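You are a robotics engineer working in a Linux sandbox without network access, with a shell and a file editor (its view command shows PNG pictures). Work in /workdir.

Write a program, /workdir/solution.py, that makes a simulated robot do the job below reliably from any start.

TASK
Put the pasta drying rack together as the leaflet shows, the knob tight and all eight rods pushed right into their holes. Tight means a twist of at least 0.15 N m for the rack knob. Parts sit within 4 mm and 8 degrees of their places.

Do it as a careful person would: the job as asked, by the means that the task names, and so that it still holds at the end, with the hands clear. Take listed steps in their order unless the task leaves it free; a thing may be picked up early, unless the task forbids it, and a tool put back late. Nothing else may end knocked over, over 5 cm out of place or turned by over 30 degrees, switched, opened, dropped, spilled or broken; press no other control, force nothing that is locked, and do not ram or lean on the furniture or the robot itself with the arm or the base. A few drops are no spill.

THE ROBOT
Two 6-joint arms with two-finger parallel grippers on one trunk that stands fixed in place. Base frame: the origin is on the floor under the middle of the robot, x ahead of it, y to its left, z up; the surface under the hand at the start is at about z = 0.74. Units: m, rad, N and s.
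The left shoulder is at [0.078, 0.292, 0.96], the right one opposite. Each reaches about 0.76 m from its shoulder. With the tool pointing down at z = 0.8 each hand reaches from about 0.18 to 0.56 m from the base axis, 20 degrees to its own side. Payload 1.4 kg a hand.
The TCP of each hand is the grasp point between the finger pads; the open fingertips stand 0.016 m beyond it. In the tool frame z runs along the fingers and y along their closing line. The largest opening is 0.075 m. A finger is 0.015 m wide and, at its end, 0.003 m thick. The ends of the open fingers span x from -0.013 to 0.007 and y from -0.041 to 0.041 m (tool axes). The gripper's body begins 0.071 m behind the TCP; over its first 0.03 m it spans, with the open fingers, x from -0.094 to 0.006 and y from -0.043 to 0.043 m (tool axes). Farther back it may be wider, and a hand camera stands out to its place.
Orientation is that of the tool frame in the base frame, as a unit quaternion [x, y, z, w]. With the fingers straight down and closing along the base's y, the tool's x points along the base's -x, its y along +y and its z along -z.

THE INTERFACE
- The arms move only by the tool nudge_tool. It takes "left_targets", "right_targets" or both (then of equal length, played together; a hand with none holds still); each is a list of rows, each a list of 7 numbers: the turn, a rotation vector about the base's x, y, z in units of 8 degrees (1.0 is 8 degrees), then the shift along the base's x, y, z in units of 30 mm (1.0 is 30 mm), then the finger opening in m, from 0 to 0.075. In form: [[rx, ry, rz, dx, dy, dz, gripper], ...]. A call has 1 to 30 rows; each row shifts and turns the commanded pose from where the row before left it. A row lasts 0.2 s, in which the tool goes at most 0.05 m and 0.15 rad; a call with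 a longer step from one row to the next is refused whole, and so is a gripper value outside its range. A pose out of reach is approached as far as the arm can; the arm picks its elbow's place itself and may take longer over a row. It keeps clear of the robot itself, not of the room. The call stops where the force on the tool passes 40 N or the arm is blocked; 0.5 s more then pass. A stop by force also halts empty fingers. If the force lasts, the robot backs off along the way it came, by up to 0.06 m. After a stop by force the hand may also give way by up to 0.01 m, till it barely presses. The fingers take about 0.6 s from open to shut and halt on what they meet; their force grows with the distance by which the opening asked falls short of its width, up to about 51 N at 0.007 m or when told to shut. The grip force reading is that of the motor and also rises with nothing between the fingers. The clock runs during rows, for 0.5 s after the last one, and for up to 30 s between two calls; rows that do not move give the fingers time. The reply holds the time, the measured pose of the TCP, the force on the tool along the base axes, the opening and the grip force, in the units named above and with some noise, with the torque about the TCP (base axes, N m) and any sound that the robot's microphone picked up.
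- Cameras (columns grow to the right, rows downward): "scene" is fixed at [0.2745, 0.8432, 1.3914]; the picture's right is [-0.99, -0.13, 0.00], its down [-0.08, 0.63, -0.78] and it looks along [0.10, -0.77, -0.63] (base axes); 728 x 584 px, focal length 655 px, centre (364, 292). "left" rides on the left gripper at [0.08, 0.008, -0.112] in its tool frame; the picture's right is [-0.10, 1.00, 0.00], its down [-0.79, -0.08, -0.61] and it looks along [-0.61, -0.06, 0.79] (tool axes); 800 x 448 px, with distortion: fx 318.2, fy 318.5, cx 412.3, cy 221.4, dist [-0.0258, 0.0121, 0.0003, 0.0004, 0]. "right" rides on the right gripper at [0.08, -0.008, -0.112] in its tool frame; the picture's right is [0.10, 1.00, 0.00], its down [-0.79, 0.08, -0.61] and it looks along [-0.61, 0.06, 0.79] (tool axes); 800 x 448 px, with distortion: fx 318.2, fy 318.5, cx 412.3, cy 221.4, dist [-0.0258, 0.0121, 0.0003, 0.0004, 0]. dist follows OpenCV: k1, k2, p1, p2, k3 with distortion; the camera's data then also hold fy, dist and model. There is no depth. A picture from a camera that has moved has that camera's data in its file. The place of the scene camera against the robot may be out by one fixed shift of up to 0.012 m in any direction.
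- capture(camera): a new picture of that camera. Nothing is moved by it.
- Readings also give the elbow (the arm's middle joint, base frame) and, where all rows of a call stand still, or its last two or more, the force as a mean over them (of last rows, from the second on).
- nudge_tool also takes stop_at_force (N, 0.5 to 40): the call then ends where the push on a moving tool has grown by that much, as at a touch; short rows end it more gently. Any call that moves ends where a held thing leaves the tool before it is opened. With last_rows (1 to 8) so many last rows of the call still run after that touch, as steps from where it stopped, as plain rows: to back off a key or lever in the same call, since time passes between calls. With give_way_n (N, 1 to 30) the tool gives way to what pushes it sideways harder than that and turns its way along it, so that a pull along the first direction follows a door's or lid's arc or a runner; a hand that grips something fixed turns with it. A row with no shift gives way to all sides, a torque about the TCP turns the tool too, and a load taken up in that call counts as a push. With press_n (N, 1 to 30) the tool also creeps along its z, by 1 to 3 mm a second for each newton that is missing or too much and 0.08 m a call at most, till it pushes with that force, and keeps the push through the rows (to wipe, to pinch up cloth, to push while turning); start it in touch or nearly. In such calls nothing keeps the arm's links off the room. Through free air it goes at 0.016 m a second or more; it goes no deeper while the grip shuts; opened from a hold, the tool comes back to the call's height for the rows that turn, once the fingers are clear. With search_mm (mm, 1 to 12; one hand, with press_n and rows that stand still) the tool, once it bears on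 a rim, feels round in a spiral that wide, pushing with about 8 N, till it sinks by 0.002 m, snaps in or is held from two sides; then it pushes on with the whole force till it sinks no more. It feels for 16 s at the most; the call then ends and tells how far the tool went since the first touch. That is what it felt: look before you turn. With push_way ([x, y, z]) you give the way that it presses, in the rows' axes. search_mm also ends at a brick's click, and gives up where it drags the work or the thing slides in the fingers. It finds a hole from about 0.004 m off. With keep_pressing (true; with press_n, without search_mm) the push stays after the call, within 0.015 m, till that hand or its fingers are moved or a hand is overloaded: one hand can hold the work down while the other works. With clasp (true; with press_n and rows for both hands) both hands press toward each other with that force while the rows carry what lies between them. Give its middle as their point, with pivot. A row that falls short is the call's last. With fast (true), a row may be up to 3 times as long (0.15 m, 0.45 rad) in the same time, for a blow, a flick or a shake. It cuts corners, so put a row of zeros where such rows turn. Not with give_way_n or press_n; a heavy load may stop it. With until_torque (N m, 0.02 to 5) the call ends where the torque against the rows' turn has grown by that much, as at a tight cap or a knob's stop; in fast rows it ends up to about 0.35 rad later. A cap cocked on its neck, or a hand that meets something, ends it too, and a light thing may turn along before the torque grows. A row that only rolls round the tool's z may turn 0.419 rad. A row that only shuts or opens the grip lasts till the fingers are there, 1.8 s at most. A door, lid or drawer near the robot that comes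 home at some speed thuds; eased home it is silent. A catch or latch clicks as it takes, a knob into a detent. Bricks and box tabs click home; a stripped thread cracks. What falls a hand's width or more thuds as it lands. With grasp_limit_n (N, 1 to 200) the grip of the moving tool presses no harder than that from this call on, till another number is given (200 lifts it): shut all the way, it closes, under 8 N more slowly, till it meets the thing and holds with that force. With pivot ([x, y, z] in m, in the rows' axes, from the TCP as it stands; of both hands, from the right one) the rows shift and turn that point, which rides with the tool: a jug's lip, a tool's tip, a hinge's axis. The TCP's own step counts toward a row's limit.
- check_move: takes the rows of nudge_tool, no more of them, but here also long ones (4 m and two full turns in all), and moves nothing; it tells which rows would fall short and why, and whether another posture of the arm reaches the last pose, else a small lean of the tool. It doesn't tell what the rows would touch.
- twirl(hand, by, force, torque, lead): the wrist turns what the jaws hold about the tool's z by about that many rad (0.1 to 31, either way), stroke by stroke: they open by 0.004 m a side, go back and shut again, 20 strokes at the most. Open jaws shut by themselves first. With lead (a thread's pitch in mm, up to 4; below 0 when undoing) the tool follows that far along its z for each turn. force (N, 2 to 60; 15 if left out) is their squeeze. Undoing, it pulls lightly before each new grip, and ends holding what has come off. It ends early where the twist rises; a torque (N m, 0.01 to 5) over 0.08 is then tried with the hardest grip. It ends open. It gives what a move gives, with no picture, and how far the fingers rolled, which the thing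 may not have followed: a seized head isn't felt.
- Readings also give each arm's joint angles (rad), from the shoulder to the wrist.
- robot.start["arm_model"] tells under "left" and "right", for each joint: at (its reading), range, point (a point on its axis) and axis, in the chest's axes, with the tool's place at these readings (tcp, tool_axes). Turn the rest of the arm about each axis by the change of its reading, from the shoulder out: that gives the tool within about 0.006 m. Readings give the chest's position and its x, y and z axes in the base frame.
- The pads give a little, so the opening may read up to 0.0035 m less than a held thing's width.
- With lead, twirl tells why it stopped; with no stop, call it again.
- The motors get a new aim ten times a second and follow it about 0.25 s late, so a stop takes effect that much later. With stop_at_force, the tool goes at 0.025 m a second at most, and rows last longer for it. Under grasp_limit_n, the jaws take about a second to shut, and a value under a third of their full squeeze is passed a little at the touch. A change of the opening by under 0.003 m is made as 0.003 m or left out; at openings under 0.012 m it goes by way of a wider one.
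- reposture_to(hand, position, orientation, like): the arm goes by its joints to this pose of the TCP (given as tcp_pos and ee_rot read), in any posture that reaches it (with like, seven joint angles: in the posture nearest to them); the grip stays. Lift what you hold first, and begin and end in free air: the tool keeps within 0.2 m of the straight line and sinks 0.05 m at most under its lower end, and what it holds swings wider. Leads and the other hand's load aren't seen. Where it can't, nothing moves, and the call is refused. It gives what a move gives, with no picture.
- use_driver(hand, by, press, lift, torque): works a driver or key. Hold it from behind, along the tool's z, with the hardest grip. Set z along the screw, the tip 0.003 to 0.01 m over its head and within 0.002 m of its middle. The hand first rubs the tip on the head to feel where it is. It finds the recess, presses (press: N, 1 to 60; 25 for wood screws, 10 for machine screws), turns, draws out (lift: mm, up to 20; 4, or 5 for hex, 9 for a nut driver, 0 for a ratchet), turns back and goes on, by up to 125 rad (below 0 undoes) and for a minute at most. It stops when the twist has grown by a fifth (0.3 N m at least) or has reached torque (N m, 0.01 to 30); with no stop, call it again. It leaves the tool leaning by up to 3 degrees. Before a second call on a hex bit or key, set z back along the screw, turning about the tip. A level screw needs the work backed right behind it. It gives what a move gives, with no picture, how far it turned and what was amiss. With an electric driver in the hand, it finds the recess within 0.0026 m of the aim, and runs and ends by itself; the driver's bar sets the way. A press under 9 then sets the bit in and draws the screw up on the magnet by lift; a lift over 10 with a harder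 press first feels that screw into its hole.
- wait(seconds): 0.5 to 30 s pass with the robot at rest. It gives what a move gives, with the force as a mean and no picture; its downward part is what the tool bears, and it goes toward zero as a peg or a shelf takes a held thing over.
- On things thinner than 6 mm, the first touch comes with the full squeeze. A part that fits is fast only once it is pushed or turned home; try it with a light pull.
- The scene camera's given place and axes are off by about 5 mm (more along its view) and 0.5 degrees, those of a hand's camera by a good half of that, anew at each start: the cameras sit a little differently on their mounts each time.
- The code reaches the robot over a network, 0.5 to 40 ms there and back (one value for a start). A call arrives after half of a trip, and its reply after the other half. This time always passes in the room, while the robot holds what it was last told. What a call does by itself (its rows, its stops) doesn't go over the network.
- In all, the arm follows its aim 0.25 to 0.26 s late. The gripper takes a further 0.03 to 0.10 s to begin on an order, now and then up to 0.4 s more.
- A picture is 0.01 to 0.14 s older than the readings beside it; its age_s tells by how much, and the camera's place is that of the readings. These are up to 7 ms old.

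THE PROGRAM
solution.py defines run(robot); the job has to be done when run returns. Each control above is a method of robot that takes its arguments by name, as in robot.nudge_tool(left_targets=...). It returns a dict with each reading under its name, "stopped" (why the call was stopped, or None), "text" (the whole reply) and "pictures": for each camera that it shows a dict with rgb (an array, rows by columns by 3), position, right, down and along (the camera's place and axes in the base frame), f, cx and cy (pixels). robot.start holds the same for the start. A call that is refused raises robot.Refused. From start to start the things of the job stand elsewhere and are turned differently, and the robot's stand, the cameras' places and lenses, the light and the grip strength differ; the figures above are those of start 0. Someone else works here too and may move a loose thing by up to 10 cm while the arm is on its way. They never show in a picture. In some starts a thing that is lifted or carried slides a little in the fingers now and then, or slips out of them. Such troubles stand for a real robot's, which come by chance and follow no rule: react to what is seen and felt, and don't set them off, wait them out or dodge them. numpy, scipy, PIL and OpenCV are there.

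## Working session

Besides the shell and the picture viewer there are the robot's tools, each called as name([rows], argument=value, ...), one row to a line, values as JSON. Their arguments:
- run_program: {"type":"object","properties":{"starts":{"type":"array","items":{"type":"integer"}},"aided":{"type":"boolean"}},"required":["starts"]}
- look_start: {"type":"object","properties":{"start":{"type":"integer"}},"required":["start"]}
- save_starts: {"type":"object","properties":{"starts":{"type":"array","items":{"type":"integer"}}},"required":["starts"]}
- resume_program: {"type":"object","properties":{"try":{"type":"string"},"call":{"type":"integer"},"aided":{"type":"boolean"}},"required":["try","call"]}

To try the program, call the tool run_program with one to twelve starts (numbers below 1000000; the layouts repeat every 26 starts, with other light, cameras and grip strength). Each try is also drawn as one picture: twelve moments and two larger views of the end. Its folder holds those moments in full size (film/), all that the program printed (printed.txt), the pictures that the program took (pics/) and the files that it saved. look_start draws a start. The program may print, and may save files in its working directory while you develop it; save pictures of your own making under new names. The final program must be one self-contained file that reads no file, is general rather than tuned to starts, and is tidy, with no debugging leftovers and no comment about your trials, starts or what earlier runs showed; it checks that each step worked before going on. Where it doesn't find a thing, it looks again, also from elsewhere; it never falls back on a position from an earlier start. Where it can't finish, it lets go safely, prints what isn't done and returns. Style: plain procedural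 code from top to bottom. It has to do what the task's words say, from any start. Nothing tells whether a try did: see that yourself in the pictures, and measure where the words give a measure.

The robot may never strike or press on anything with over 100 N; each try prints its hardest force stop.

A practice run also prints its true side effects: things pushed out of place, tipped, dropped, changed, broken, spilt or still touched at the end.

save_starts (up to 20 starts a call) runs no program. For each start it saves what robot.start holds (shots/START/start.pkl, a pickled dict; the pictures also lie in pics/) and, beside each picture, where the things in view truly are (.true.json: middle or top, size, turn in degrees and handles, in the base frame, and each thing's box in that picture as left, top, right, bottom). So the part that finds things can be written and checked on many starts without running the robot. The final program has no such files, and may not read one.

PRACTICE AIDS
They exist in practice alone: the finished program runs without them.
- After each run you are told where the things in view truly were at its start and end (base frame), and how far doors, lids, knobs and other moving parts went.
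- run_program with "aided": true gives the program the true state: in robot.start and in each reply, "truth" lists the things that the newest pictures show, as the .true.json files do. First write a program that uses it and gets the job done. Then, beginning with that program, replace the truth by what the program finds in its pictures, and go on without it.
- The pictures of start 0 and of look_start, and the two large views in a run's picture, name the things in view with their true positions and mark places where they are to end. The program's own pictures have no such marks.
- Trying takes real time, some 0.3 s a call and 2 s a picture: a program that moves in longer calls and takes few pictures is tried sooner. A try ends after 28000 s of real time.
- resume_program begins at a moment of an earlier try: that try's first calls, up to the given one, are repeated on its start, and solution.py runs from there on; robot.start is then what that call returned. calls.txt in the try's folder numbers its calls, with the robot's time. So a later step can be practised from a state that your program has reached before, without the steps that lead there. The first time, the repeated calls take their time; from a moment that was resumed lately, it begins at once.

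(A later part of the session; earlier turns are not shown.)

```bash
cd /workdir; ls; wc -l src/*; cat build.sh; cat src/head.py src/kin.py src/shapes.py
```

```text
__pycache__
build.sh
mont.py
old
pics
runs
shots
solution.py
src
start0
tmp
  433 src/belief.py
   91 src/dev.py
  179 src/finding.py
  182 src/handling.py
   12 src/head.py
  162 src/kin.py
  123 src/looking.py
  317 src/motion.py
  158 src/shapes.py
  139 src/vision.py
  114 src/xlib.py
 1910 total
#!/bin/bash
# build.sh [extra src files...]
cd /workdir/src; F="head.py kin.py shapes.py vision.py belief.py finding.py motion.py looking.py handling.py"
for f in "$@"; do F="$F $f.py"; done
cat $F > ../solution.py; python3 -m py_compile ../solution.py && wc -l ../solution.py
"""Puts the pasta drying rack together as its leaflet shows."""

from functools import lru_cache
from itertools import product

import cv2
import numpy as np
from scipy.linalg import block_diag, eigh
from scipy.spatial import ConvexHull
from scipy.spatial.distance import cdist
from scipy.spatial.transform import Rotation

# ---------------------------------------------------------------- geometry

UP = np.array([0.0, 0.0, 1.0])
SIDE = {"left": 1.0, "right": -1.0}
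OTHER = {"left": "right", "right": "left"}


def unit(v):
    v = np.asarray(v, float)
    return v / max(np.linalg.norm(v), 1e-12)


def cross(a, b):
    return a[..., [1, 2, 0]] * b[..., [2, 0, 1]] - a[..., [2, 0, 1]] * b[..., [1, 2, 0]]


def turn(vec):
    return cv2.Rodrigues(np.asarray(vec, float))[0]


def turn_vector(R):
    return Rotation.from_matrix(R[:3, :3]).as_rotvec()


def about(axis, angle):
    """A turn about the x, y or z axis. Like the poses and the arms' kinematics, it also takes whole arrays."""
    R = np.zeros(np.shape(angle) + (3, 3))
    i, j = (axis + 1) % 3, (axis + 2) % 3
    R[..., axis, axis] = 1
    R[..., i, i] = R[..., j, j] = np.cos(angle)
    R[..., j, i] = np.sin(angle)
    R[..., i, j] = -R[..., j, i]
    return R


def rx(angle):
    return about(0, angle)


def ry(angle):
    return about(1, angle)


def rz(angle):
    return about(2, angle)


def pose(p=(0, 0, 0), R=np.eye(3)):
    T = np.zeros(max(np.shape(p)[:-1], R.shape[:-2], key=len) + (4, 4))
    T[..., :3, :3], T[..., :3, 3], T[..., 3, 3] = R, p, 1
    return T


def inv(T):
    return pose(-T[:3, :3].T @ T[:3, 3], T[:3, :3].T)


def apply(T, points):
    return np.asarray(points, float) @ T[:3, :3].T + T[:3, 3]


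def shifted(T, d):
    return pose(T[..., :3, 3] + d, T[..., :3, :3])


def backed(T, distance):
    return shifted(T, -distance * T[..., :3, 2])


def swung(T, centre, angle):
    """A pose turned about the upright line through a centre."""
    return pose(centre, rz(angle)) @ pose(-centre) @ T


def displaced(T, step):
    """A pose shifted and turned about its own origin, along the base's axes."""
    return pose(T[:3, 3] + step[:3], turn(step[3:]) @ T[:3, :3])


def step_between(A, B):
    return np.concatenate([B[:3, 3] - A[:3, 3], turn_vector(B[:3, :3] @ A[:3, :3].T)])


def wrap(a, period=2 * np.pi):
    return (a + period / 2) % period - period / 2


def tool_axes(heading, lean, roll=0.0):
    """Fingers leaning from straight down towards the heading, closing level."""
    return rz(heading) @ ry(-lean) @ np.diag([-1.0, 1.0, -1.0]) @ rz(roll)


# ---------------------------------------------------------------- the arms

LOW = np.array([-2.583, -1.535, 0.035, -1.535, 0.035, -2.059])
HIGH = np.array([3.019, 2.059, 3.054, 1.535, 3.106, 2.059])
UPPER_ARM, FOREARM, WRIST, HAND, HAND_OFFSET = 0.264, np.array([0.245, 0.06]), 0.074, 0.1663, 0.044
STRAIGHT = np.arctan2(FOREARM[1], FOREARM[0])
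FLANGE = np.array([[0.0, 0, 1], [0, 1, 0], [-1, 0, 0]])


def arm_base(hand):
    return np.array([0.06, 0.3 * SIDE[hand], 0.96])


def bearing(hand, point):
    return np.arctan2(point[1] - arm_base(hand)[1], point[0] - arm_base(hand)[0])


def chain(hand, q):
    """Points and axes of the six joints, and the tool's pose."""
    s, q = SIDE[hand], np.asarray(q)
    R = rz(-s * q[..., 0])
    points, axes = [arm_base(hand) + 0 * R[..., 0]], [-s * R[..., 2]]
    points.append(points[0] + 0.02 * R[..., 0])
    axes += [R[..., 1]] * 3
    R = R @ ry(q[..., 1])
    points.append(points[1] + UPPER_ARM * R[..., 2])
    R = R @ ry(q[..., 2] - np.pi / 2)
    points.append(points[2] + FOREARM[0] * R[..., 0] + FOREARM[1] * R[..., 2])
    R = R @ ry(q[..., 3])
    points.append(points[3] + WRIST * R[..., 0])
    axes.append(s * R[..., 2])
    R = R @ rz(s * (q[..., 4] - np.pi / 2))
    points.append(points[4])
    axes.append(-s * R[..., 0])
    R = R @ rx(-s * q[..., 5]) @ FLANGE
    return np.stack(points, -2), np.stack(axes, -2), pose(points[4] + HAND * R[..., 2] + HAND_OFFSET * R[..., 0], R)


def forward(hand, q):
    return chain(hand, q)[2]


def jacobian(hand, q, point=(0, 0, 0)):
    """How a point that rides with the tool, and the tool's turn, follow the joints."""
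    points, axes, T = chain(hand, q)
    return np.vstack([cross(axes, apply(T, point) - points).T, axes.T])


def limit_room(q):
    return np.minimum(q - LOW, HIGH - q).min(-1)


def solve_arm(hand, T):
    """Joint angles for a tool pose and the room (rad) left to the nearest limit; below 0: out of reach."""
    s = SIDE[hand]
    w = T[..., :3, 3] - HAND * T[..., :3, 2] - HAND_OFFSET * T[..., :3, 0] - arm_base(hand)
    swing = np.arctan2(w[..., 1], w[..., 0])
    M = rz(-swing) @ T[..., :3, :3] @ FLANGE.T
    pitch = np.arctan2(-M[..., 2, 0], M[..., 0, 0])
    yaw = np.arcsin(np.clip(M[..., 1, 0], -1, 1))
    roll = np.arctan2(-M[..., 1, 2], M[..., 1, 1])
    r = np.hypot(w[..., 0], w[..., 1]) - 0.02 - WRIST * np.cos(pitch)
    z = w[..., 2] + WRIST * np.sin(pitch)
    fore = np.linalg.norm(FOREARM)
    c = (r * r + z * z - UPPER_ARM ** 2 - fore ** 2) / (2 * UPPER_ARM * fore)
    bend = np.arccos(np.clip(c, -1, 1))
    shoulder = np.arctan2(r, z) - np.arctan2(fore * np.sin(bend), UPPER_ARM + fore * np.cos(bend))
    elbow = bend + STRAIGHT
    q = np.stack([-s * swing, shoulder, elbow, wrap(pitch - shoulder - elbow + np.pi / 2), np.pi / 2 + s * yaw, -s * roll], -1)
    return q, np.minimum(limit_room(q), 3 * (1 - c))


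# ---------------------------------------------------------------- shapes of the parts

TABLE = 0.74
HUB_HALF, ROD_HALF = 0.0293, 0.07
POST_SHOULDER, POST_COLLAR, POST_NECK, POST_HEAD, POST_END = -0.1077, 0.0419, 0.0985, 0.1227, 0.135


def solid(corners):
    """The half-spaces of a convex body, repeated to a fixed count."""
    planes = ConvexHull(np.array(corners, float)).equations
    return np.resize(planes[np.unique(planes.round(5) + 0.0, axis=0, return_index=True)[1]], (10, 4))


def ring(half, z, angle=0.0, count=4):
    a = angle + (np.arange(count) + 0.5) * 2 * np.pi / count
    r = half / np.cos(np.pi / count)
    return np.column_stack([r * np.cos(a), r * np.sin(a), np.full(count, z)])


def new_shape(colour, boxes):
    return {"colour": colour, "boxes": np.array(boxes, float), "edges": [], "solids": [], "lathe": []}


def add_edge(shape, a, b, normal_1, normal_2):
    a, b = np.array(a, float), np.array(b, float)
    count = max(1, int(np.linalg.norm(b - a) / 0.0035))
    for i in range(count):
        shape["edges"].append(np.concatenate([a + (b - a) * (i + 1) / (count + 1), unit(b - a), unit(normal_1), unit(normal_2)]))


def add_rim(shape, corners, face, bevel=0.0, hole=False):
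    """The edges round a flat face, or round a hole in it."""
    for a, b in zip(corners, np.roll(corners, -1, 0)):
        add_edge(shape, a, b, face, face if hole else unit((a + b) / 2 - corners.mean(0)) + bevel * face)


def add_block(shape, half, bottom, top, angle=0.0, ends=(True, True)):
    low, high = ring(half, bottom, angle), ring(half, top, angle)
    shape["solids"].append(solid(np.vstack([low, high])))
    for i in range(4):
        R = rz(angle + i * np.pi / 2)
        add_edge(shape, low[i], high[i], R[:, 0], R[:, 1])
    if ends[0]:
        add_rim(shape, low, -UP)
    if ends[1]:
        add_rim(shape, high, UP)


def add_lathe(shape, profile):
    """A turned surface, from (radius, height) pairs that run upwards."""
    for (r0, z0), (r1, z1) in zip(profile, profile[1:]):
        count = max(1, int(np.hypot(r1 - r0, z1 - z0) / 0.003))
        for f in (np.arange(count) + 0.5) / count:
            shape["lathe"].append([r0 + f * (r1 - r0), z0 + f * (z1 - z0), *unit([z1 - z0, r0 - r1])])


def finished(shape):
    shape["edges"] = np.reshape(shape["edges"], (-1, 12))
    shape["lathe"] = np.reshape(shape["lathe"], (-1, 4))
    shape["solids"] = np.array(shape["solids"])
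    balls = []
    for box in shape["boxes"]:
        radius = box[3:].min()
        spans = [np.linspace(radius - h, h - radius, int(np.ceil(h / radius * 1.2 - 0.3))) for h in box[3:]]
        balls += [[box[0] + x, box[1] + y, box[2] + z, radius] for x in spans[0] for y in spans[1] for z in spans[2]]
    shape["balls"] = np.array(balls)
    return shape


def hub_shape(colour, bore):
    shape = new_shape(colour, [[0, 0, 0, HUB_HALF, HUB_HALF, 0.012]])
    add_block(shape, HUB_HALF, -0.012, 0.012)
    add_rim(shape, ring(bore, 0.012), UP, hole=True)
    for k in range(4):
        R = rz(k * np.pi / 2) @ ry(np.pi / 2)
        add_rim(shape, ring(0.0062, HUB_HALF, count=12) @ R.T, R[:, 2], hole=True)
    return finished(shape)


def spacer_shape():
    shape = new_shape("white", [[0, 0, 0, 0.014, 0.014, 0.017]])
    add_block(shape, 0.014, -0.017, 0.017)
    for s in (-1, 1):
        add_rim(shape, ring(0.0086, s * 0.017), s * UP, hole=True)
    return finished(shape)


def knob_shape():
    shape = new_shape("brown", [[0, 0, 0, 0.016, 0.016, 0.016]])
    add_lathe(shape, [(0.014, z) for z in np.linspace(-0.016, -0.002, 8)])
    add_lathe(shape, [(0.016 * np.cos(a) ** 0.8, 0.0055 + 0.0105 * np.sign(a) * np.abs(np.sin(a)) ** 0.8) for a in np.linspace(-0.3, 1.5, 14)])
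    add_rim(shape, ring(0.014, -0.016, count=32), -UP)
    shape["solids"].append(solid(np.vstack([ring(0.0125, -0.016, count=8), ring(0.0125, 0.011, count=8)])))
    return finished(shape)


def bar_shape(notch_up):
    shape = new_shape("wood", [[0, 0, 0, 0.12, 0.02, 0.014]])
    w, h, n, c = 0.02, 0.014, 0.0203, 0.002
    arm = [(0.07, h), (0.12, -0.002), (0.12, -h)]
    half = [(n, 0), (n, h - c), (n + c, h)] + arm if notch_up else arm + [(n + c, -h), (n, c - h), (n, 0)]
    profile = np.array(half + [(-x, z) for x, z in half[::-1]])
    ahead = np.roll(profile, -1, 0)
    normals = [unit([a[1] - b[1], 0, b[0] - a[0]]) for a, b in zip(profile, ahead)]
    for i, (a, b) in enumerate(zip(profile, ahead)):
        for s in (-1, 1):
            add_edge(shape, (a[0], s * w, a[1]), (b[0], s * w, b[1]), normals[i], (0, s, 0))
        if abs(a[0]) != 0.07:
            add_edge(shape, (a[0], -w, a[1]), (a[0], w, a[1]), normals[i], normals[i - 1])
    far = -h if notch_up else h
    for s in (-1, 1):
        shape["solids"].append(solid([(s * x, y, z) for x, z in half + [(n, far)] for y in (-w, w)]))
    shape["solids"].append(solid([(x, y, z) for x in (-n - c, n + c) for y in (-w, w) for z in (0, far)]))
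    add_rim(shape, ring(0.0083, 0 if notch_up else h), UP, hole=True)
    return finished(shape)


def post_shape():
    shape = new_shape("wood", [[0, 0, -0.0328, 0.013, 0.013, 0.0745], [0, 0, 0, 0.008, 0.008, POST_END]])
    add_block(shape, 0.008, 0.002 - POST_END, POST_SHOULDER, ends=(True, False))
    add_rim(shape, ring(0.006, -POST_END), -UP, bevel=1.0)
    add_block(shape, 0.013, POST_SHOULDER, POST_COLLAR)
    add_block(shape, 0.008, POST_COLLAR, POST_NECK, ends=(False, True))
    add_block(shape, 0.0055, POST_NECK, POST_HEAD, np.pi / 4, ends=(False, True))
    return finished(shape)


def rod_shape():
    """A rod along its own z."""
    shape = new_shape("wood", [[0, 0, 0, 0.005, 0.005, ROD_HALF]])
    r, c = 0.005, 0.0016
    add_lathe(shape, [(r, c - ROD_HALF), (r, ROD_HALF - c)])
    for s in (-1, 1):
        add_rim(shape, ring(r - c, s * ROD_HALF, count=10), s * UP, bevel=1.0)
        corners = ring(r, s * (ROD_HALF - c), count=10)
        for a, b in zip(corners, np.roll(corners, 1, 0)):
            out = unit((a + b) * [1, 1, 0])
            add_edge(shape, a, b, out, out + s * UP)
    shape["solids"].append(solid(np.vstack([ring(0.0043, c - ROD_HALF, count=8), ring(0.0043, ROD_HALF - c, count=8)])))
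    return finished(shape)


@lru_cache(maxsize=None)
def gripper_solids(width):
    """What the fingers and the gripper's body can hide, in the tool frame."""
    finger = [(-0.007, 0, 0.016), (0.006, 0, 0.016), (-0.007, 0.003, 0.016), (0.006, 0.003, 0.016),
              (0.007, 0, -0.068), (-0.074, 0, -0.068), (0.007, 0.03, -0.068), (-0.074, 0.03, -0.068)]
    bodies = [solid([(x, s * (width / 2 + y), z) for x, y, z in finger]) for s in (-1, 1)]
    return np.array(bodies + [solid([(x, y, z) for x in (-0.096, 0.007) for y in (-0.046, 0.046) for z in (-0.062, -0.105)])])


LOWER, UPPER, POST, RED, SPACER, GREEN, KNOB = ("lower foot bar", "upper foot bar", "rack post", "red hub",
                                                "white spacer", "green hub", "rack knob")
RODS = ["drying rod %d" % (i + 1) for i in range(8)]
SHAPES = {LOWER: bar_shape(True), UPPER: bar_shape(False), POST: post_shape(), RED: hub_shape("red", 0.0083),
          SPACER: spacer_shape(), GREEN: hub_shape("green", 0.0059), KNOB: knob_shape(), **dict.fromkeys(RODS, rod_shape())}
```

```bash
cd /workdir; cat src/belief.py
```

```text
# ---------------------------------------------------------------- what is known: one Kalman filter for arms, cameras and parts

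STIFFNESS = np.array([80.0, 80.0, 80.0, 10.0, 10.0, 10.0])
OFFSET, FLEX, PLAY, BACKLASH, SLACK, TRIM, STAND, MOUNT = (slice(0, 6), slice(6, 12), slice(12, 18), slice(18, 24),
                                                           slice(24, 30), slice(30, 33), slice(33, 39), slice(39, 45))
SLACK_SIZE = np.array([0.8, 0.5, 0.5, 1.1, 1.1, 1.1]) * 1e-3
ARM_ERRORS = 1e-3 * np.concatenate([np.zeros(6), [0, 0.8, 0.5, 7, 7, 0], [0, 0, 0, 1, 2, 0], [-2.5, -0.4, -0.1, -0.1, -0.6, -0.5], np.zeros(21)])
ARM_DOUBT = 1e-3 * np.concatenate([[15, 15, 15, 55, 50, 50], [0.5, 0.7, 1, 5, 6, 3], [0, 0, 0, 1.5, 1.5, 1], [1.2, 0.4, 0.3, 0.5, 0.5, 0.5],
                                   1e3 * SLACK_SIZE, [5, 5, 5], [2.5, 2.5, 2.5, 12, 12, 5], [2.5, 2.5, 4.5, 6, 6, 6]])
LINK_CENTRES = np.array([[0, 1, 0, 0, 0, 0], [0, 0.5, 0.5, 0, 0, 0], [0, 0, 0.5, 0.5, 0, 0], [0, 0, 0, 0.3, 0.7, 0], [0, 0, 0, 0, 1, 0], [0, 0, 0, 0, 1, 0]])
LINK_WEIGHTS = np.triu(np.tile(9.81 * np.array([0, 1.24, 0.85, 0.46, 0.35, 0.55]), (6, 1)))
NAMES = ["scene"] + list(SHAPES)
SLOT = {hand: slice(45 * i, 45 * i + 45) for i, hand in enumerate(SIDE)}
SLOT.update({name: slice(90 + 6 * i, 96 + 6 * i) for i, name in enumerate(NAMES)})
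SIZE = 90 + 6 * len(NAMES)

ARMS = {}
THINGS = {}
WORLD = {}


def moved(T, twist):
    return T @ pose(twist[:3], turn(twist[3:]))


def skew(v):
    return np.array([[0, -v[2], v[1]], [v[2], 0, -v[0]], [-v[1], v[0], 0]])


def adjoint(T):
    A = np.zeros((6, 6))
    A[:3, :3] = A[3:, 3:] = T[:3, :3]
    A[:3, 3:] = skew(T[:3, 3]) @ T[:3, :3]
    return A


def arm_doubt(hand):
    """The covariance of an arm's error figures; its trim about cancels what the others do to the fingertips over the table."""
    T = pose([0.38, 0.2 * SIDE[hand], 0.85], tool_axes(-0.3 * SIDE[hand], 0))
    A = np.eye(45)
    A[TRIM, OFFSET] = -jacobian(hand, solve_arm(hand, T)[0])[:3]
    A[TRIM, STAND][:, 3:] = skew(T[:3, 3] - arm_base(hand))
    return A @ np.diag(ARM_DOUBT ** 2) @ A.T


def error_terms(hand, q):
    """The matrix that turns an arm's error figures into the difference between true and read joint angles.

    The trim is a fixed shift of the TCP that the joints make up, which takes much of them where the elbow is nearly straight."""
    points, axes, T = chain(hand, q)
    centres = LINK_CENTRES @ points + np.array([0, 0, 0, 0, 0.03, 0.09])[:, None] * T[..., None, :3, 2]
    torque = cross(LINK_WEIGHTS @ centres - LINK_WEIGHTS.sum(1)[:, None] * points, axes)[..., 2] + ARMS[hand]["load"]
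    J = np.concatenate([cross(axes, T[..., None, :3, 3] - points), axes], -1)
    one = np.ones_like(torque)
    terms = [np.eye(6) * d[..., None] for d in (one, torque - [0, 9, 4.2, 0, 0, 0], np.tanh(torque / 0.06), one * ARMS[hand]["way"], one)]
    return np.concatenate(terms + [np.linalg.solve(J @ J.swapaxes(-1, -2) + 1e-4 * np.eye(6), J[..., :3])], -1)


def true_joints(hand, q=None):
    q = ARMS[hand]["q"] if q is None else q
    return q + error_terms(hand, q) @ ARMS[hand]["errors"][:33]


def readings_for(hand, true):
    """The joint readings that go with true joint angles."""
    q = true = np.asarray(true)
    for _ in range(25):
        miss = true - true_joints(hand, q)
        q = np.maximum(q + miss, [-9, -9, STRAIGHT + 0.25, -9, -9, -9])
        if np.abs(miss).max() < 2e-4:
            break
    return q


def stand_pose(hand):
    return moved(pose(arm_base(hand)), ARMS[hand]["errors"][STAND]) @ pose(-arm_base(hand))


def tool_state(hand):
    """The true pose of the tool, and its twist in the base frame for each figure of the filter."""
    q, stand = ARMS[hand]["q"], stand_pose(hand)
    terms = error_terms(hand, q)
    points, axes, T = chain(hand, q + terms @ ARMS[hand]["errors"][:33])
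    J = np.zeros((6, SIZE))
    J[:, SLOT[hand]][:, :33] = adjoint(stand) @ np.vstack([cross(points, axes).T, axes.T]) @ terms
    J[:, SLOT[hand]][:, STAND] = adjoint(pose(arm_base(hand)))
    return stand @ T, J


def tool_pose(hand):
    return stand_pose(hand) @ forward(hand, true_joints(hand))


def joints_for(hand, T):
    """The true joint angles for poses of the tool, and the room left to the limits of these and of their readings."""
    true, room = solve_arm(hand, inv(stand_pose(hand)) @ T)
    inward = np.maximum(0.0, rz(-SIDE[hand] * true[..., 0])[..., 0] @ -ARMS[hand]["errors"][TRIM]) / 0.129
    read_bend = np.maximum(0.3, 1.24 * np.sqrt(inward))
    spare = true[..., 2] - STRAIGHT - read_bend - inward / read_bend
    room = np.array(np.minimum(np.where(room < 0, room, limit_room(true)), 0.04 + np.minimum(spare, 0.25 * spare)))
    close = (room > 0) & (limit_room(true) < 0.35)
    room[close] = np.minimum(room[close], limit_room(2 * true[close] - true_joints(hand, true[close])))
    return true, room


def state(name):
    """The pose of a hand or a thing, and its twist in the base frame for each figure of the filter."""
    if name in SIDE:
        return tool_state(name)
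    thing = THINGS[name]
    T, J = state(thing["parent"]) if thing["parent"] else (np.eye(4), np.zeros((6, SIZE)))
    T = T @ thing["T"]
    J[:, SLOT[name]] += adjoint(T)
    return T, J


def where(name):
    if name in SIDE:
        return tool_pose(name)
    parent = THINGS[name]["parent"]
    return where(parent) @ THINGS[name]["T"] if parent else THINGS[name]["T"].copy()


def mount_pose(hand):
    return moved(ARMS[hand]["mount"], ARMS[hand]["errors"][MOUNT])


def camera_state(pic):
    if pic["camera"] == "scene":
        return state("scene")
    hand = pic["camera"]
    T, J = tool_state(hand)
    T = T @ mount_pose(hand)
    J[:, SLOT[hand]][:, MOUNT] += adjoint(T)
    return T, J


def known():
    return [name for name in SHAPES if name in THINGS]


def missing():
    return [name for name in SHAPES if name not in THINGS]


def carrier(name):
    """The hand that carries a thing, or None."""
    while name and name not in SIDE:
        name = THINGS[name]["parent"]
    return name


def loosen(name, doubt, frame=None):
    """Adds doubt about a thing's pose: three shifts and three turns in a frame, or about its middle along the base's axes."""
    T = where(name)
    A = adjoint(inv(T) @ (pose(T[:3, 3]) if frame is None else frame))
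    WORLD["P"][SLOT[name], SLOT[name]] += A @ np.diag(np.square(doubt)) @ A.T


def put(name, T, doubt, parent=None):
    """Starts afresh on a thing, at the pose T in its parent's frame."""
    THINGS[name] = {"T": T.copy(), "parent": parent}
    WORLD["P"][SLOT[name], :] = WORLD["P"][:, SLOT[name]] = 0
    loosen(name, doubt)


def hand_over(name, parent):
    """From now on the thing moves with another parent; what is known about it is kept."""
    T, J = state(name)
    base, K = state(parent) if parent else (np.eye(4), 0)
    A, P = adjoint(inv(T)) @ (J - K), WORLD["P"]
    rows = A @ P
    P[SLOT[name], :], P[:, SLOT[name]] = rows, rows.T
    P[SLOT[name], SLOT[name]] = rows @ A.T
    THINGS[name] = {"T": inv(base) @ T, "parent": parent}


def relabel(name, T):
    """Gives a part the pose T, in which it looks the same as before."""
    S = inv(where(name)) @ T
    A, P = adjoint(inv(S)), WORLD["P"]
    THINGS[name]["T"] = THINGS[name]["T"] @ S
    P[SLOT[name], :] = A @ P[SLOT[name], :]
    P[:, SLOT[name]] = P[:, SLOT[name]] @ A.T


def forget(name):
    """A part is no longer where it was, and neither is anything that sat on it."""
    for child in [child for child in known() if THINGS[child]["parent"] == name]:
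        forget(child)
    del THINGS[name]
    WORLD["rack"] = [part for part in WORLD["rack"] if part != name]
    WORLD["holes"] = {hole: rod for hole, rod in WORLD["holes"].items() if rod != name}
    WORLD["tight"] = WORLD["tight"] and name != KNOB


def snapshot():
    return {hand: ARMS[hand]["errors"] for hand in SIDE}, {name: thing["T"] for name, thing in THINGS.items()}


def restore(saved, change=np.zeros(SIZE)):
    for hand, errors in saved[0].items():
        ARMS[hand]["errors"] = errors + change[SLOT[hand]]
    for name, T in saved[1].items():
        THINGS[name]["T"] = moved(T, change[SLOT[name]])


def note_joints(hand, q):
    """Takes in new joint readings; the part of the arm's error that follows no rule fades as the joints move."""
    arm, P = ARMS[hand], WORLD["P"]
    step = q - arm["q"]
    arm["way"] = np.clip(arm["way"] + step / 0.003, -1, 1)
    arm["q"] = q
    keep = np.exp(-np.abs(step).sum() / 1.2)
    index = np.arange(SIZE)[SLOT[hand]][SLACK]
    arm["errors"] = arm["errors"].copy()
    arm["errors"][SLACK] *= keep
    P[index, :] *= keep
    P[:, index] *= keep
    P[index, index] += (1 - keep ** 2) * SLACK_SIZE ** 2


def develop(pic, camera):
    """Adds the smoothed picture and its colour maps; colours are judged against the table's, as this camera sees it."""
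    pic = dict(pic, camera=camera)
    tint = tints(pic["rgb"])
    C = camera_state(pic)[0]
    grid = np.array([(x, y, TABLE) for x in np.arange(0.38, 0.64, 0.01) for y in np.arange(-0.5, 0.5, 0.01)])
    P = apply(inv(C), grid)
    uv = project(pic, P)
    seen = in_frame(pic, P, uv)
    solids, balls = screens(pic, C, [])
    seen[seen] = ~(behind_solids(P[seen], solids, 0.004) | behind_balls(P[seen], balls))
    if seen.sum() > 150:
        values = lookup(tint, uv[seen][None])[0]
        values = values[values[:, 0] < np.percentile(values[:, 0], 30) + 0.05]
        WORLD["table tint"].setdefault(camera, []).append(np.median(values, 0))
    known = WORLD["table tint"].get(camera, [np.array([-0.2, 0.0, 4.5])])
    pic["smooth"] = cv2.GaussianBlur(pic["rgb"].astype(np.float32), (0, 0), 0.6)
    pic["maps"] = colour_maps(tint - np.median(known, 0))
    return pic


def screens(pic, C, names):
    """The convex bodies and balls, in the camera's frame, that can hide things: the robot and the named parts."""
    solids, balls = [TRUNK_SOLID[None] @ C], []
    for hand in SIDE:
        solids.append(gripper_solids(round(ARMS[hand]["width"], 3)) @ inv(tool_pose(hand)) @ C)
        if hand != pic["camera"]:
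            centres, radii = arm_balls(hand, [true_joints(hand)], 0.0)
            balls.append(np.column_stack([apply(inv(C), centres[0]), radii])[FINGER_BALLS:])
    solids += [SHAPES[name]["solids"] @ inv(where(name)) @ C for name in names]
    return np.vstack(solids), np.vstack(balls)


def view_of(pic, names):
    """The visible edge samples of the named things, as they are believed to lie."""
    C = camera_state(pic)[0]
    solids, balls = screens(pic, C, [])
    poses = {name: inv(C) @ where(name) for name in THINGS if name in SHAPES}
    bodies = {name: SHAPES[name]["solids"] @ inv(T) for name, T in poses.items()}
    found = {}
    for name in names:
        sight = unit(poses[name][:3, 3])
        near = [bodies[n] for n, T in poses.items() if n != name and np.linalg.norm(np.cross(T[:3, 3], sight)) < 0.28]
        S = edge_samples(pic, SHAPES[name], poses[name], np.vstack([solids] + near), balls)
        if S["weight"].sum() > 5:
            found[name] = S
    return found


def relative_state(pic, names):
    """The things' poses in the camera's frame, and their own twists for each figure of the filter."""
    C, K = camera_state(pic)
    states = [state(name) for name in names]
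    return [inv(C) @ T for T, _ in states], np.vstack([adjoint(inv(T)) @ (J - K) for T, J in states])


def picture_doubt(pic, name, T):
    """What one picture cannot tell of a thing's pose T in the camera's frame, however many edges it shows."""
    sight = T[:3, 3] @ T[:3, :3] * (0.03 if carrier(name) == pic["camera"] else 0.012 if name == KNOB else 0.004)
    return block_diag(np.eye(3) * (7e-4 * max(T[2, 3], 0.15)) ** 2 + np.outer(sight, sight), np.eye(3) * 0.002 ** 2)


def fit_picture(pic, names):
    """Bends the belief until the named things' edges lie on the picture's.

    Returns how well each thing agrees (0 to 1) and the covariance that would follow."""
    saved, P = snapshot(), WORLD["P"]
    change, shrink = np.zeros(SIZE), 1.0
    names = list(view_of(pic, names))
    if not names:
        return {}, P
    count = len(names)
    poses, A = relative_state(pic, names)
    floor = block_diag(*[picture_doubt(pic, name, T) for name, T in zip(names, poses)])
    first = A @ P @ A.T
    own = np.zeros(6 * count)
    for _ in range(9):
        views = view_of(pic, names)
        poses, A = relative_state(pic, names)
        prior = A @ P @ A.T + floor
        start = A @ change + own
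        twist = own.copy()
        widest = 0.0
        for i, name in enumerate(names):
            if name in views:
                S, k = views[name], slice(6 * i, 6 * i + 6)
                J = edge_rows(pic, S, poses[i])[1]
                S["spread"] = np.clip(shrink * np.minimum(1.5 * np.sqrt(np.abs(((J @ first[k, k]) * J).sum(1))) + 1, 24), 0.8, None)
                widest = max(widest, S["spread"].max())
                find_edges(pic, SHAPES[name]["colour"], S, int(2 * S["spread"].max() + 2))
        for _ in range(3):
            H, pull = np.zeros((6 * count, 6 * count)), np.zeros(6 * count)
            for i, name in enumerate(names):
                if name in views:
                    S, k = views[name], slice(6 * i, 6 * i + 6)
                    now, S["J"] = edge_rows(pic, S, moved(poses[i], twist[k]))
                    gap, S["trust"] = match_edges(S, now, S["spread"])
                    w = S["trust"] * S["weight"] / S["spread"] ** 2 * np.where(S["rim"], 1, np.minimum(1, 2 / S["spread"]))
                    H[k, k], pull[k] = S["J"].T @ (S["J"] * w[:, None]), S["J"].T @ (w * gap)
            gain = np.linalg.inv(np.eye(6 * count) + H @ prior)
            force = gain @ (pull + H @ (start + twist - own))
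            twist = prior @ force - start + own
        change, own = P @ A.T @ force, floor @ force
        restore(saved, change)
        if widest < 0.81:
            break
        shrink *= 0.6
    AP = A @ P
    after = P - AP.T @ gain @ H @ AP
    return {name: agreement(S) for name, S in views.items()}, (after + after.T) / 2


def agreement(S):
    """The share of a thing's edges that were found, with an eye on the direction in which the fewest were."""
    found = np.minimum(1, S["trust"] / np.where(S["rim"], 0.45, 0.3))
    weight = S["weight"] * np.where(S["rim"], 1, 0.5)
    n = S["normal"]
    spare = 1.5 * np.eye(2)
    least = eigh(n.T @ (n * (weight * found)[:, None]) + 0.7 * spare, n.T @ (n * weight[:, None]) + spare, eigvals_only=True)[0]
    return float(np.sqrt(max(least, 0) * (weight @ found) / weight.sum()))


def measure(pic, names, need=0.62):
    """Updates the belief from the things that the picture agrees with, and returns each one's agreement."""
    saved, scores = snapshot(), {}
    while names:
        now, P = fit_picture(pic, names)
        scores.update(now)
        names = [name for name in now if now[name] >= need]
        if len(names) == len(now):
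            WORLD["P"] = P
            break
        restore(saved)
    return scores


def take_in(A, miss, doubt):
    """Updates the belief from a plain measurement: A times the filter's figures lies off by miss."""
    P = WORLD["P"]
    gain = np.linalg.solve(A @ P @ A.T + np.diag(np.square(doubt)), A @ P).T
    restore(snapshot(), gain @ miss)
    P = P - gain @ A @ P
    WORLD["P"] = (P + P.T) / 2


def aim_camera(pic, names):
    """Turns a hand camera's believed pose until the named parts lie on patches of their colours."""
    C, J = camera_state(pic)
    A = adjoint(inv(C)) @ J
    spread, centre = A @ WORLD["P"] @ A.T, np.zeros(6)
    solids, balls = screens(pic, C, [])
    points = {}
    for name in names:
        P = apply(inv(C) @ where(name), SHAPES[name]["balls"][:, :3])
        P = P[in_frame(pic, P, project(pic, P), -30) & ~behind_solids(P, solids, 0.004) & ~behind_balls(P, balls)]
        if len(P):
            points[name] = P
    if len(points) < 2:
        return
    inverse, chance = np.linalg.inv(spread), np.random.default_rng(0)
    for blur, count in ((5, 4000), (3, 1500), (2, 1000), (1.5, 1000)):
        twists = chance.multivariate_normal(centre, spread, count)
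        turns = Rotation.from_rotvec(twists[:, 3:]).as_matrix()
        soft = {colour: cv2.GaussianBlur(pic["maps"][colour], (0, 0), blur) for colour in {SHAPES[n]["colour"] for n in points}}
        merit = -0.03 * ((twists @ inverse) * twists).sum(1)
        for name, P in points.items():
            P = (P - twists[:, None, :3]) @ turns
            uv = project(pic, P)
            merit += np.where(in_frame(pic, P, uv, 0), lookup(soft[SHAPES[name]["colour"]], uv), 0.3).mean(1)
        best = twists[np.argsort(-merit)[:30]]
        centre, spread = best[:8].mean(0), np.cov(best.T) + 0.05 * spread
    take_in(A[3:], centre[3:] + np.cross(unit(np.vstack(list(points.values())).mean(0)), centre[:3]) / 0.5, [0.012, 0.012, 0.03])


def doubt_between(name, other, point):
    """The covariance, in the base's axes, of where a point and the turn of one thing lie against another."""
    J = state(name)[1] - (state(other)[1] if other else 0)
    A = adjoint(pose(-np.asarray(point))) @ J
    return A @ WORLD["P"] @ A.T


# ---------------------------------------------------------------- the robot's body

TRUNK_BOXES = [(pose([0.05, 0, 0.83]), np.array([0.125, 0.44, 0.032])), (pose([-0.03, 0, 1.3]), np.array([0.04, 0.04, 0.5])),
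               (pose([0.06, 0.3, 0.92]), np.array([0.05, 0.055, 0.08])), (pose([0.06, -0.3, 0.92]), np.array([0.05, 0.055, 0.08]))]
TRUNK_SOLID = solid([(x, y, z) for x in (-0.075, 0.18) for y in (-0.445, 0.445) for z in (0.79, 0.862)])
FINGER = np.array([(-0.002, 0.002, 0.013, 0.003), (0.003, 0.002, 0.012, 0.003), (0.002, 0.003, 0.003, 0.004), (-0.01, 0.003, 0.002, 0.004),
                   (0.001, 0.005, -0.012, 0.006), (-0.018, 0.005, -0.012, 0.006), (-0.002, 0.009, -0.032, 0.01), (-0.028, 0.009, -0.032, 0.01),
                   (-0.007, 0.015, -0.057, 0.015), (-0.033, 0.015, -0.057, 0.015), (-0.058, 0.015, -0.06, 0.015)])
FINGER_BALLS, NO_BALLS = 2 * len(FINGER), np.zeros((0, 4))
PALM = np.array([(x, y, -0.085, 0.019) for x in (-0.011, -0.044, -0.077) for y in (-0.027, 0, 0.027)]
                + [(-0.044, 0, -0.125, 0.036), (-0.044, 0, -0.166, 0.038), (0.0, 0, -0.125, 0.011), (0.02, 0, -0.122, 0.011),
                   (0.04, 0, -0.12, 0.011), (0.06, 0, -0.118, 0.011), (0.082, 0, -0.115, 0.023)])


def hand_balls(width):
    return np.vstack([FINGER * [1, s, 1, 1] + [0, s * width / 2, 0, 0] for s in (-1, 1)] + [PALM])


def arm_balls(hand, Q, width, extra=NO_BALLS):
    """Balls that cover the arm, and extra ones in the tool frame, for each row of joint angles: centres and radii."""
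    local = np.vstack([hand_balls(width), extra])
    points, axes, T = chain(hand, Q)
    bulge, (shoulder, elbow, wrist, knuckle) = SIDE[hand] * axes[:, 4], points[:, 1:5].swapaxes(0, 1)
    links = [knuckle + 0.055 * bulge, (wrist + knuckle) / 2 + 0.04 * bulge, wrist]
    links += [elbow + (wrist - elbow) * f for f in (0.8, 0.6, 0.4, 0.2, 0)] + [shoulder + (elbow - shoulder) * f for f in (0.8, 0.6, 0.4)]
    centres = np.concatenate([local[:, :3] @ T[:, :3, :3].swapaxes(1, 2) + T[:, None, :3, 3], np.stack(links, 1)], 1)
    radii = np.concatenate([local[:, 3], [0.038, 0.036, 0.042, 0.04, 0.042, 0.045, 0.055, 0.055, 0.048, 0.04, 0.038]])
    return apply(stand_pose(hand), centres), radii
```

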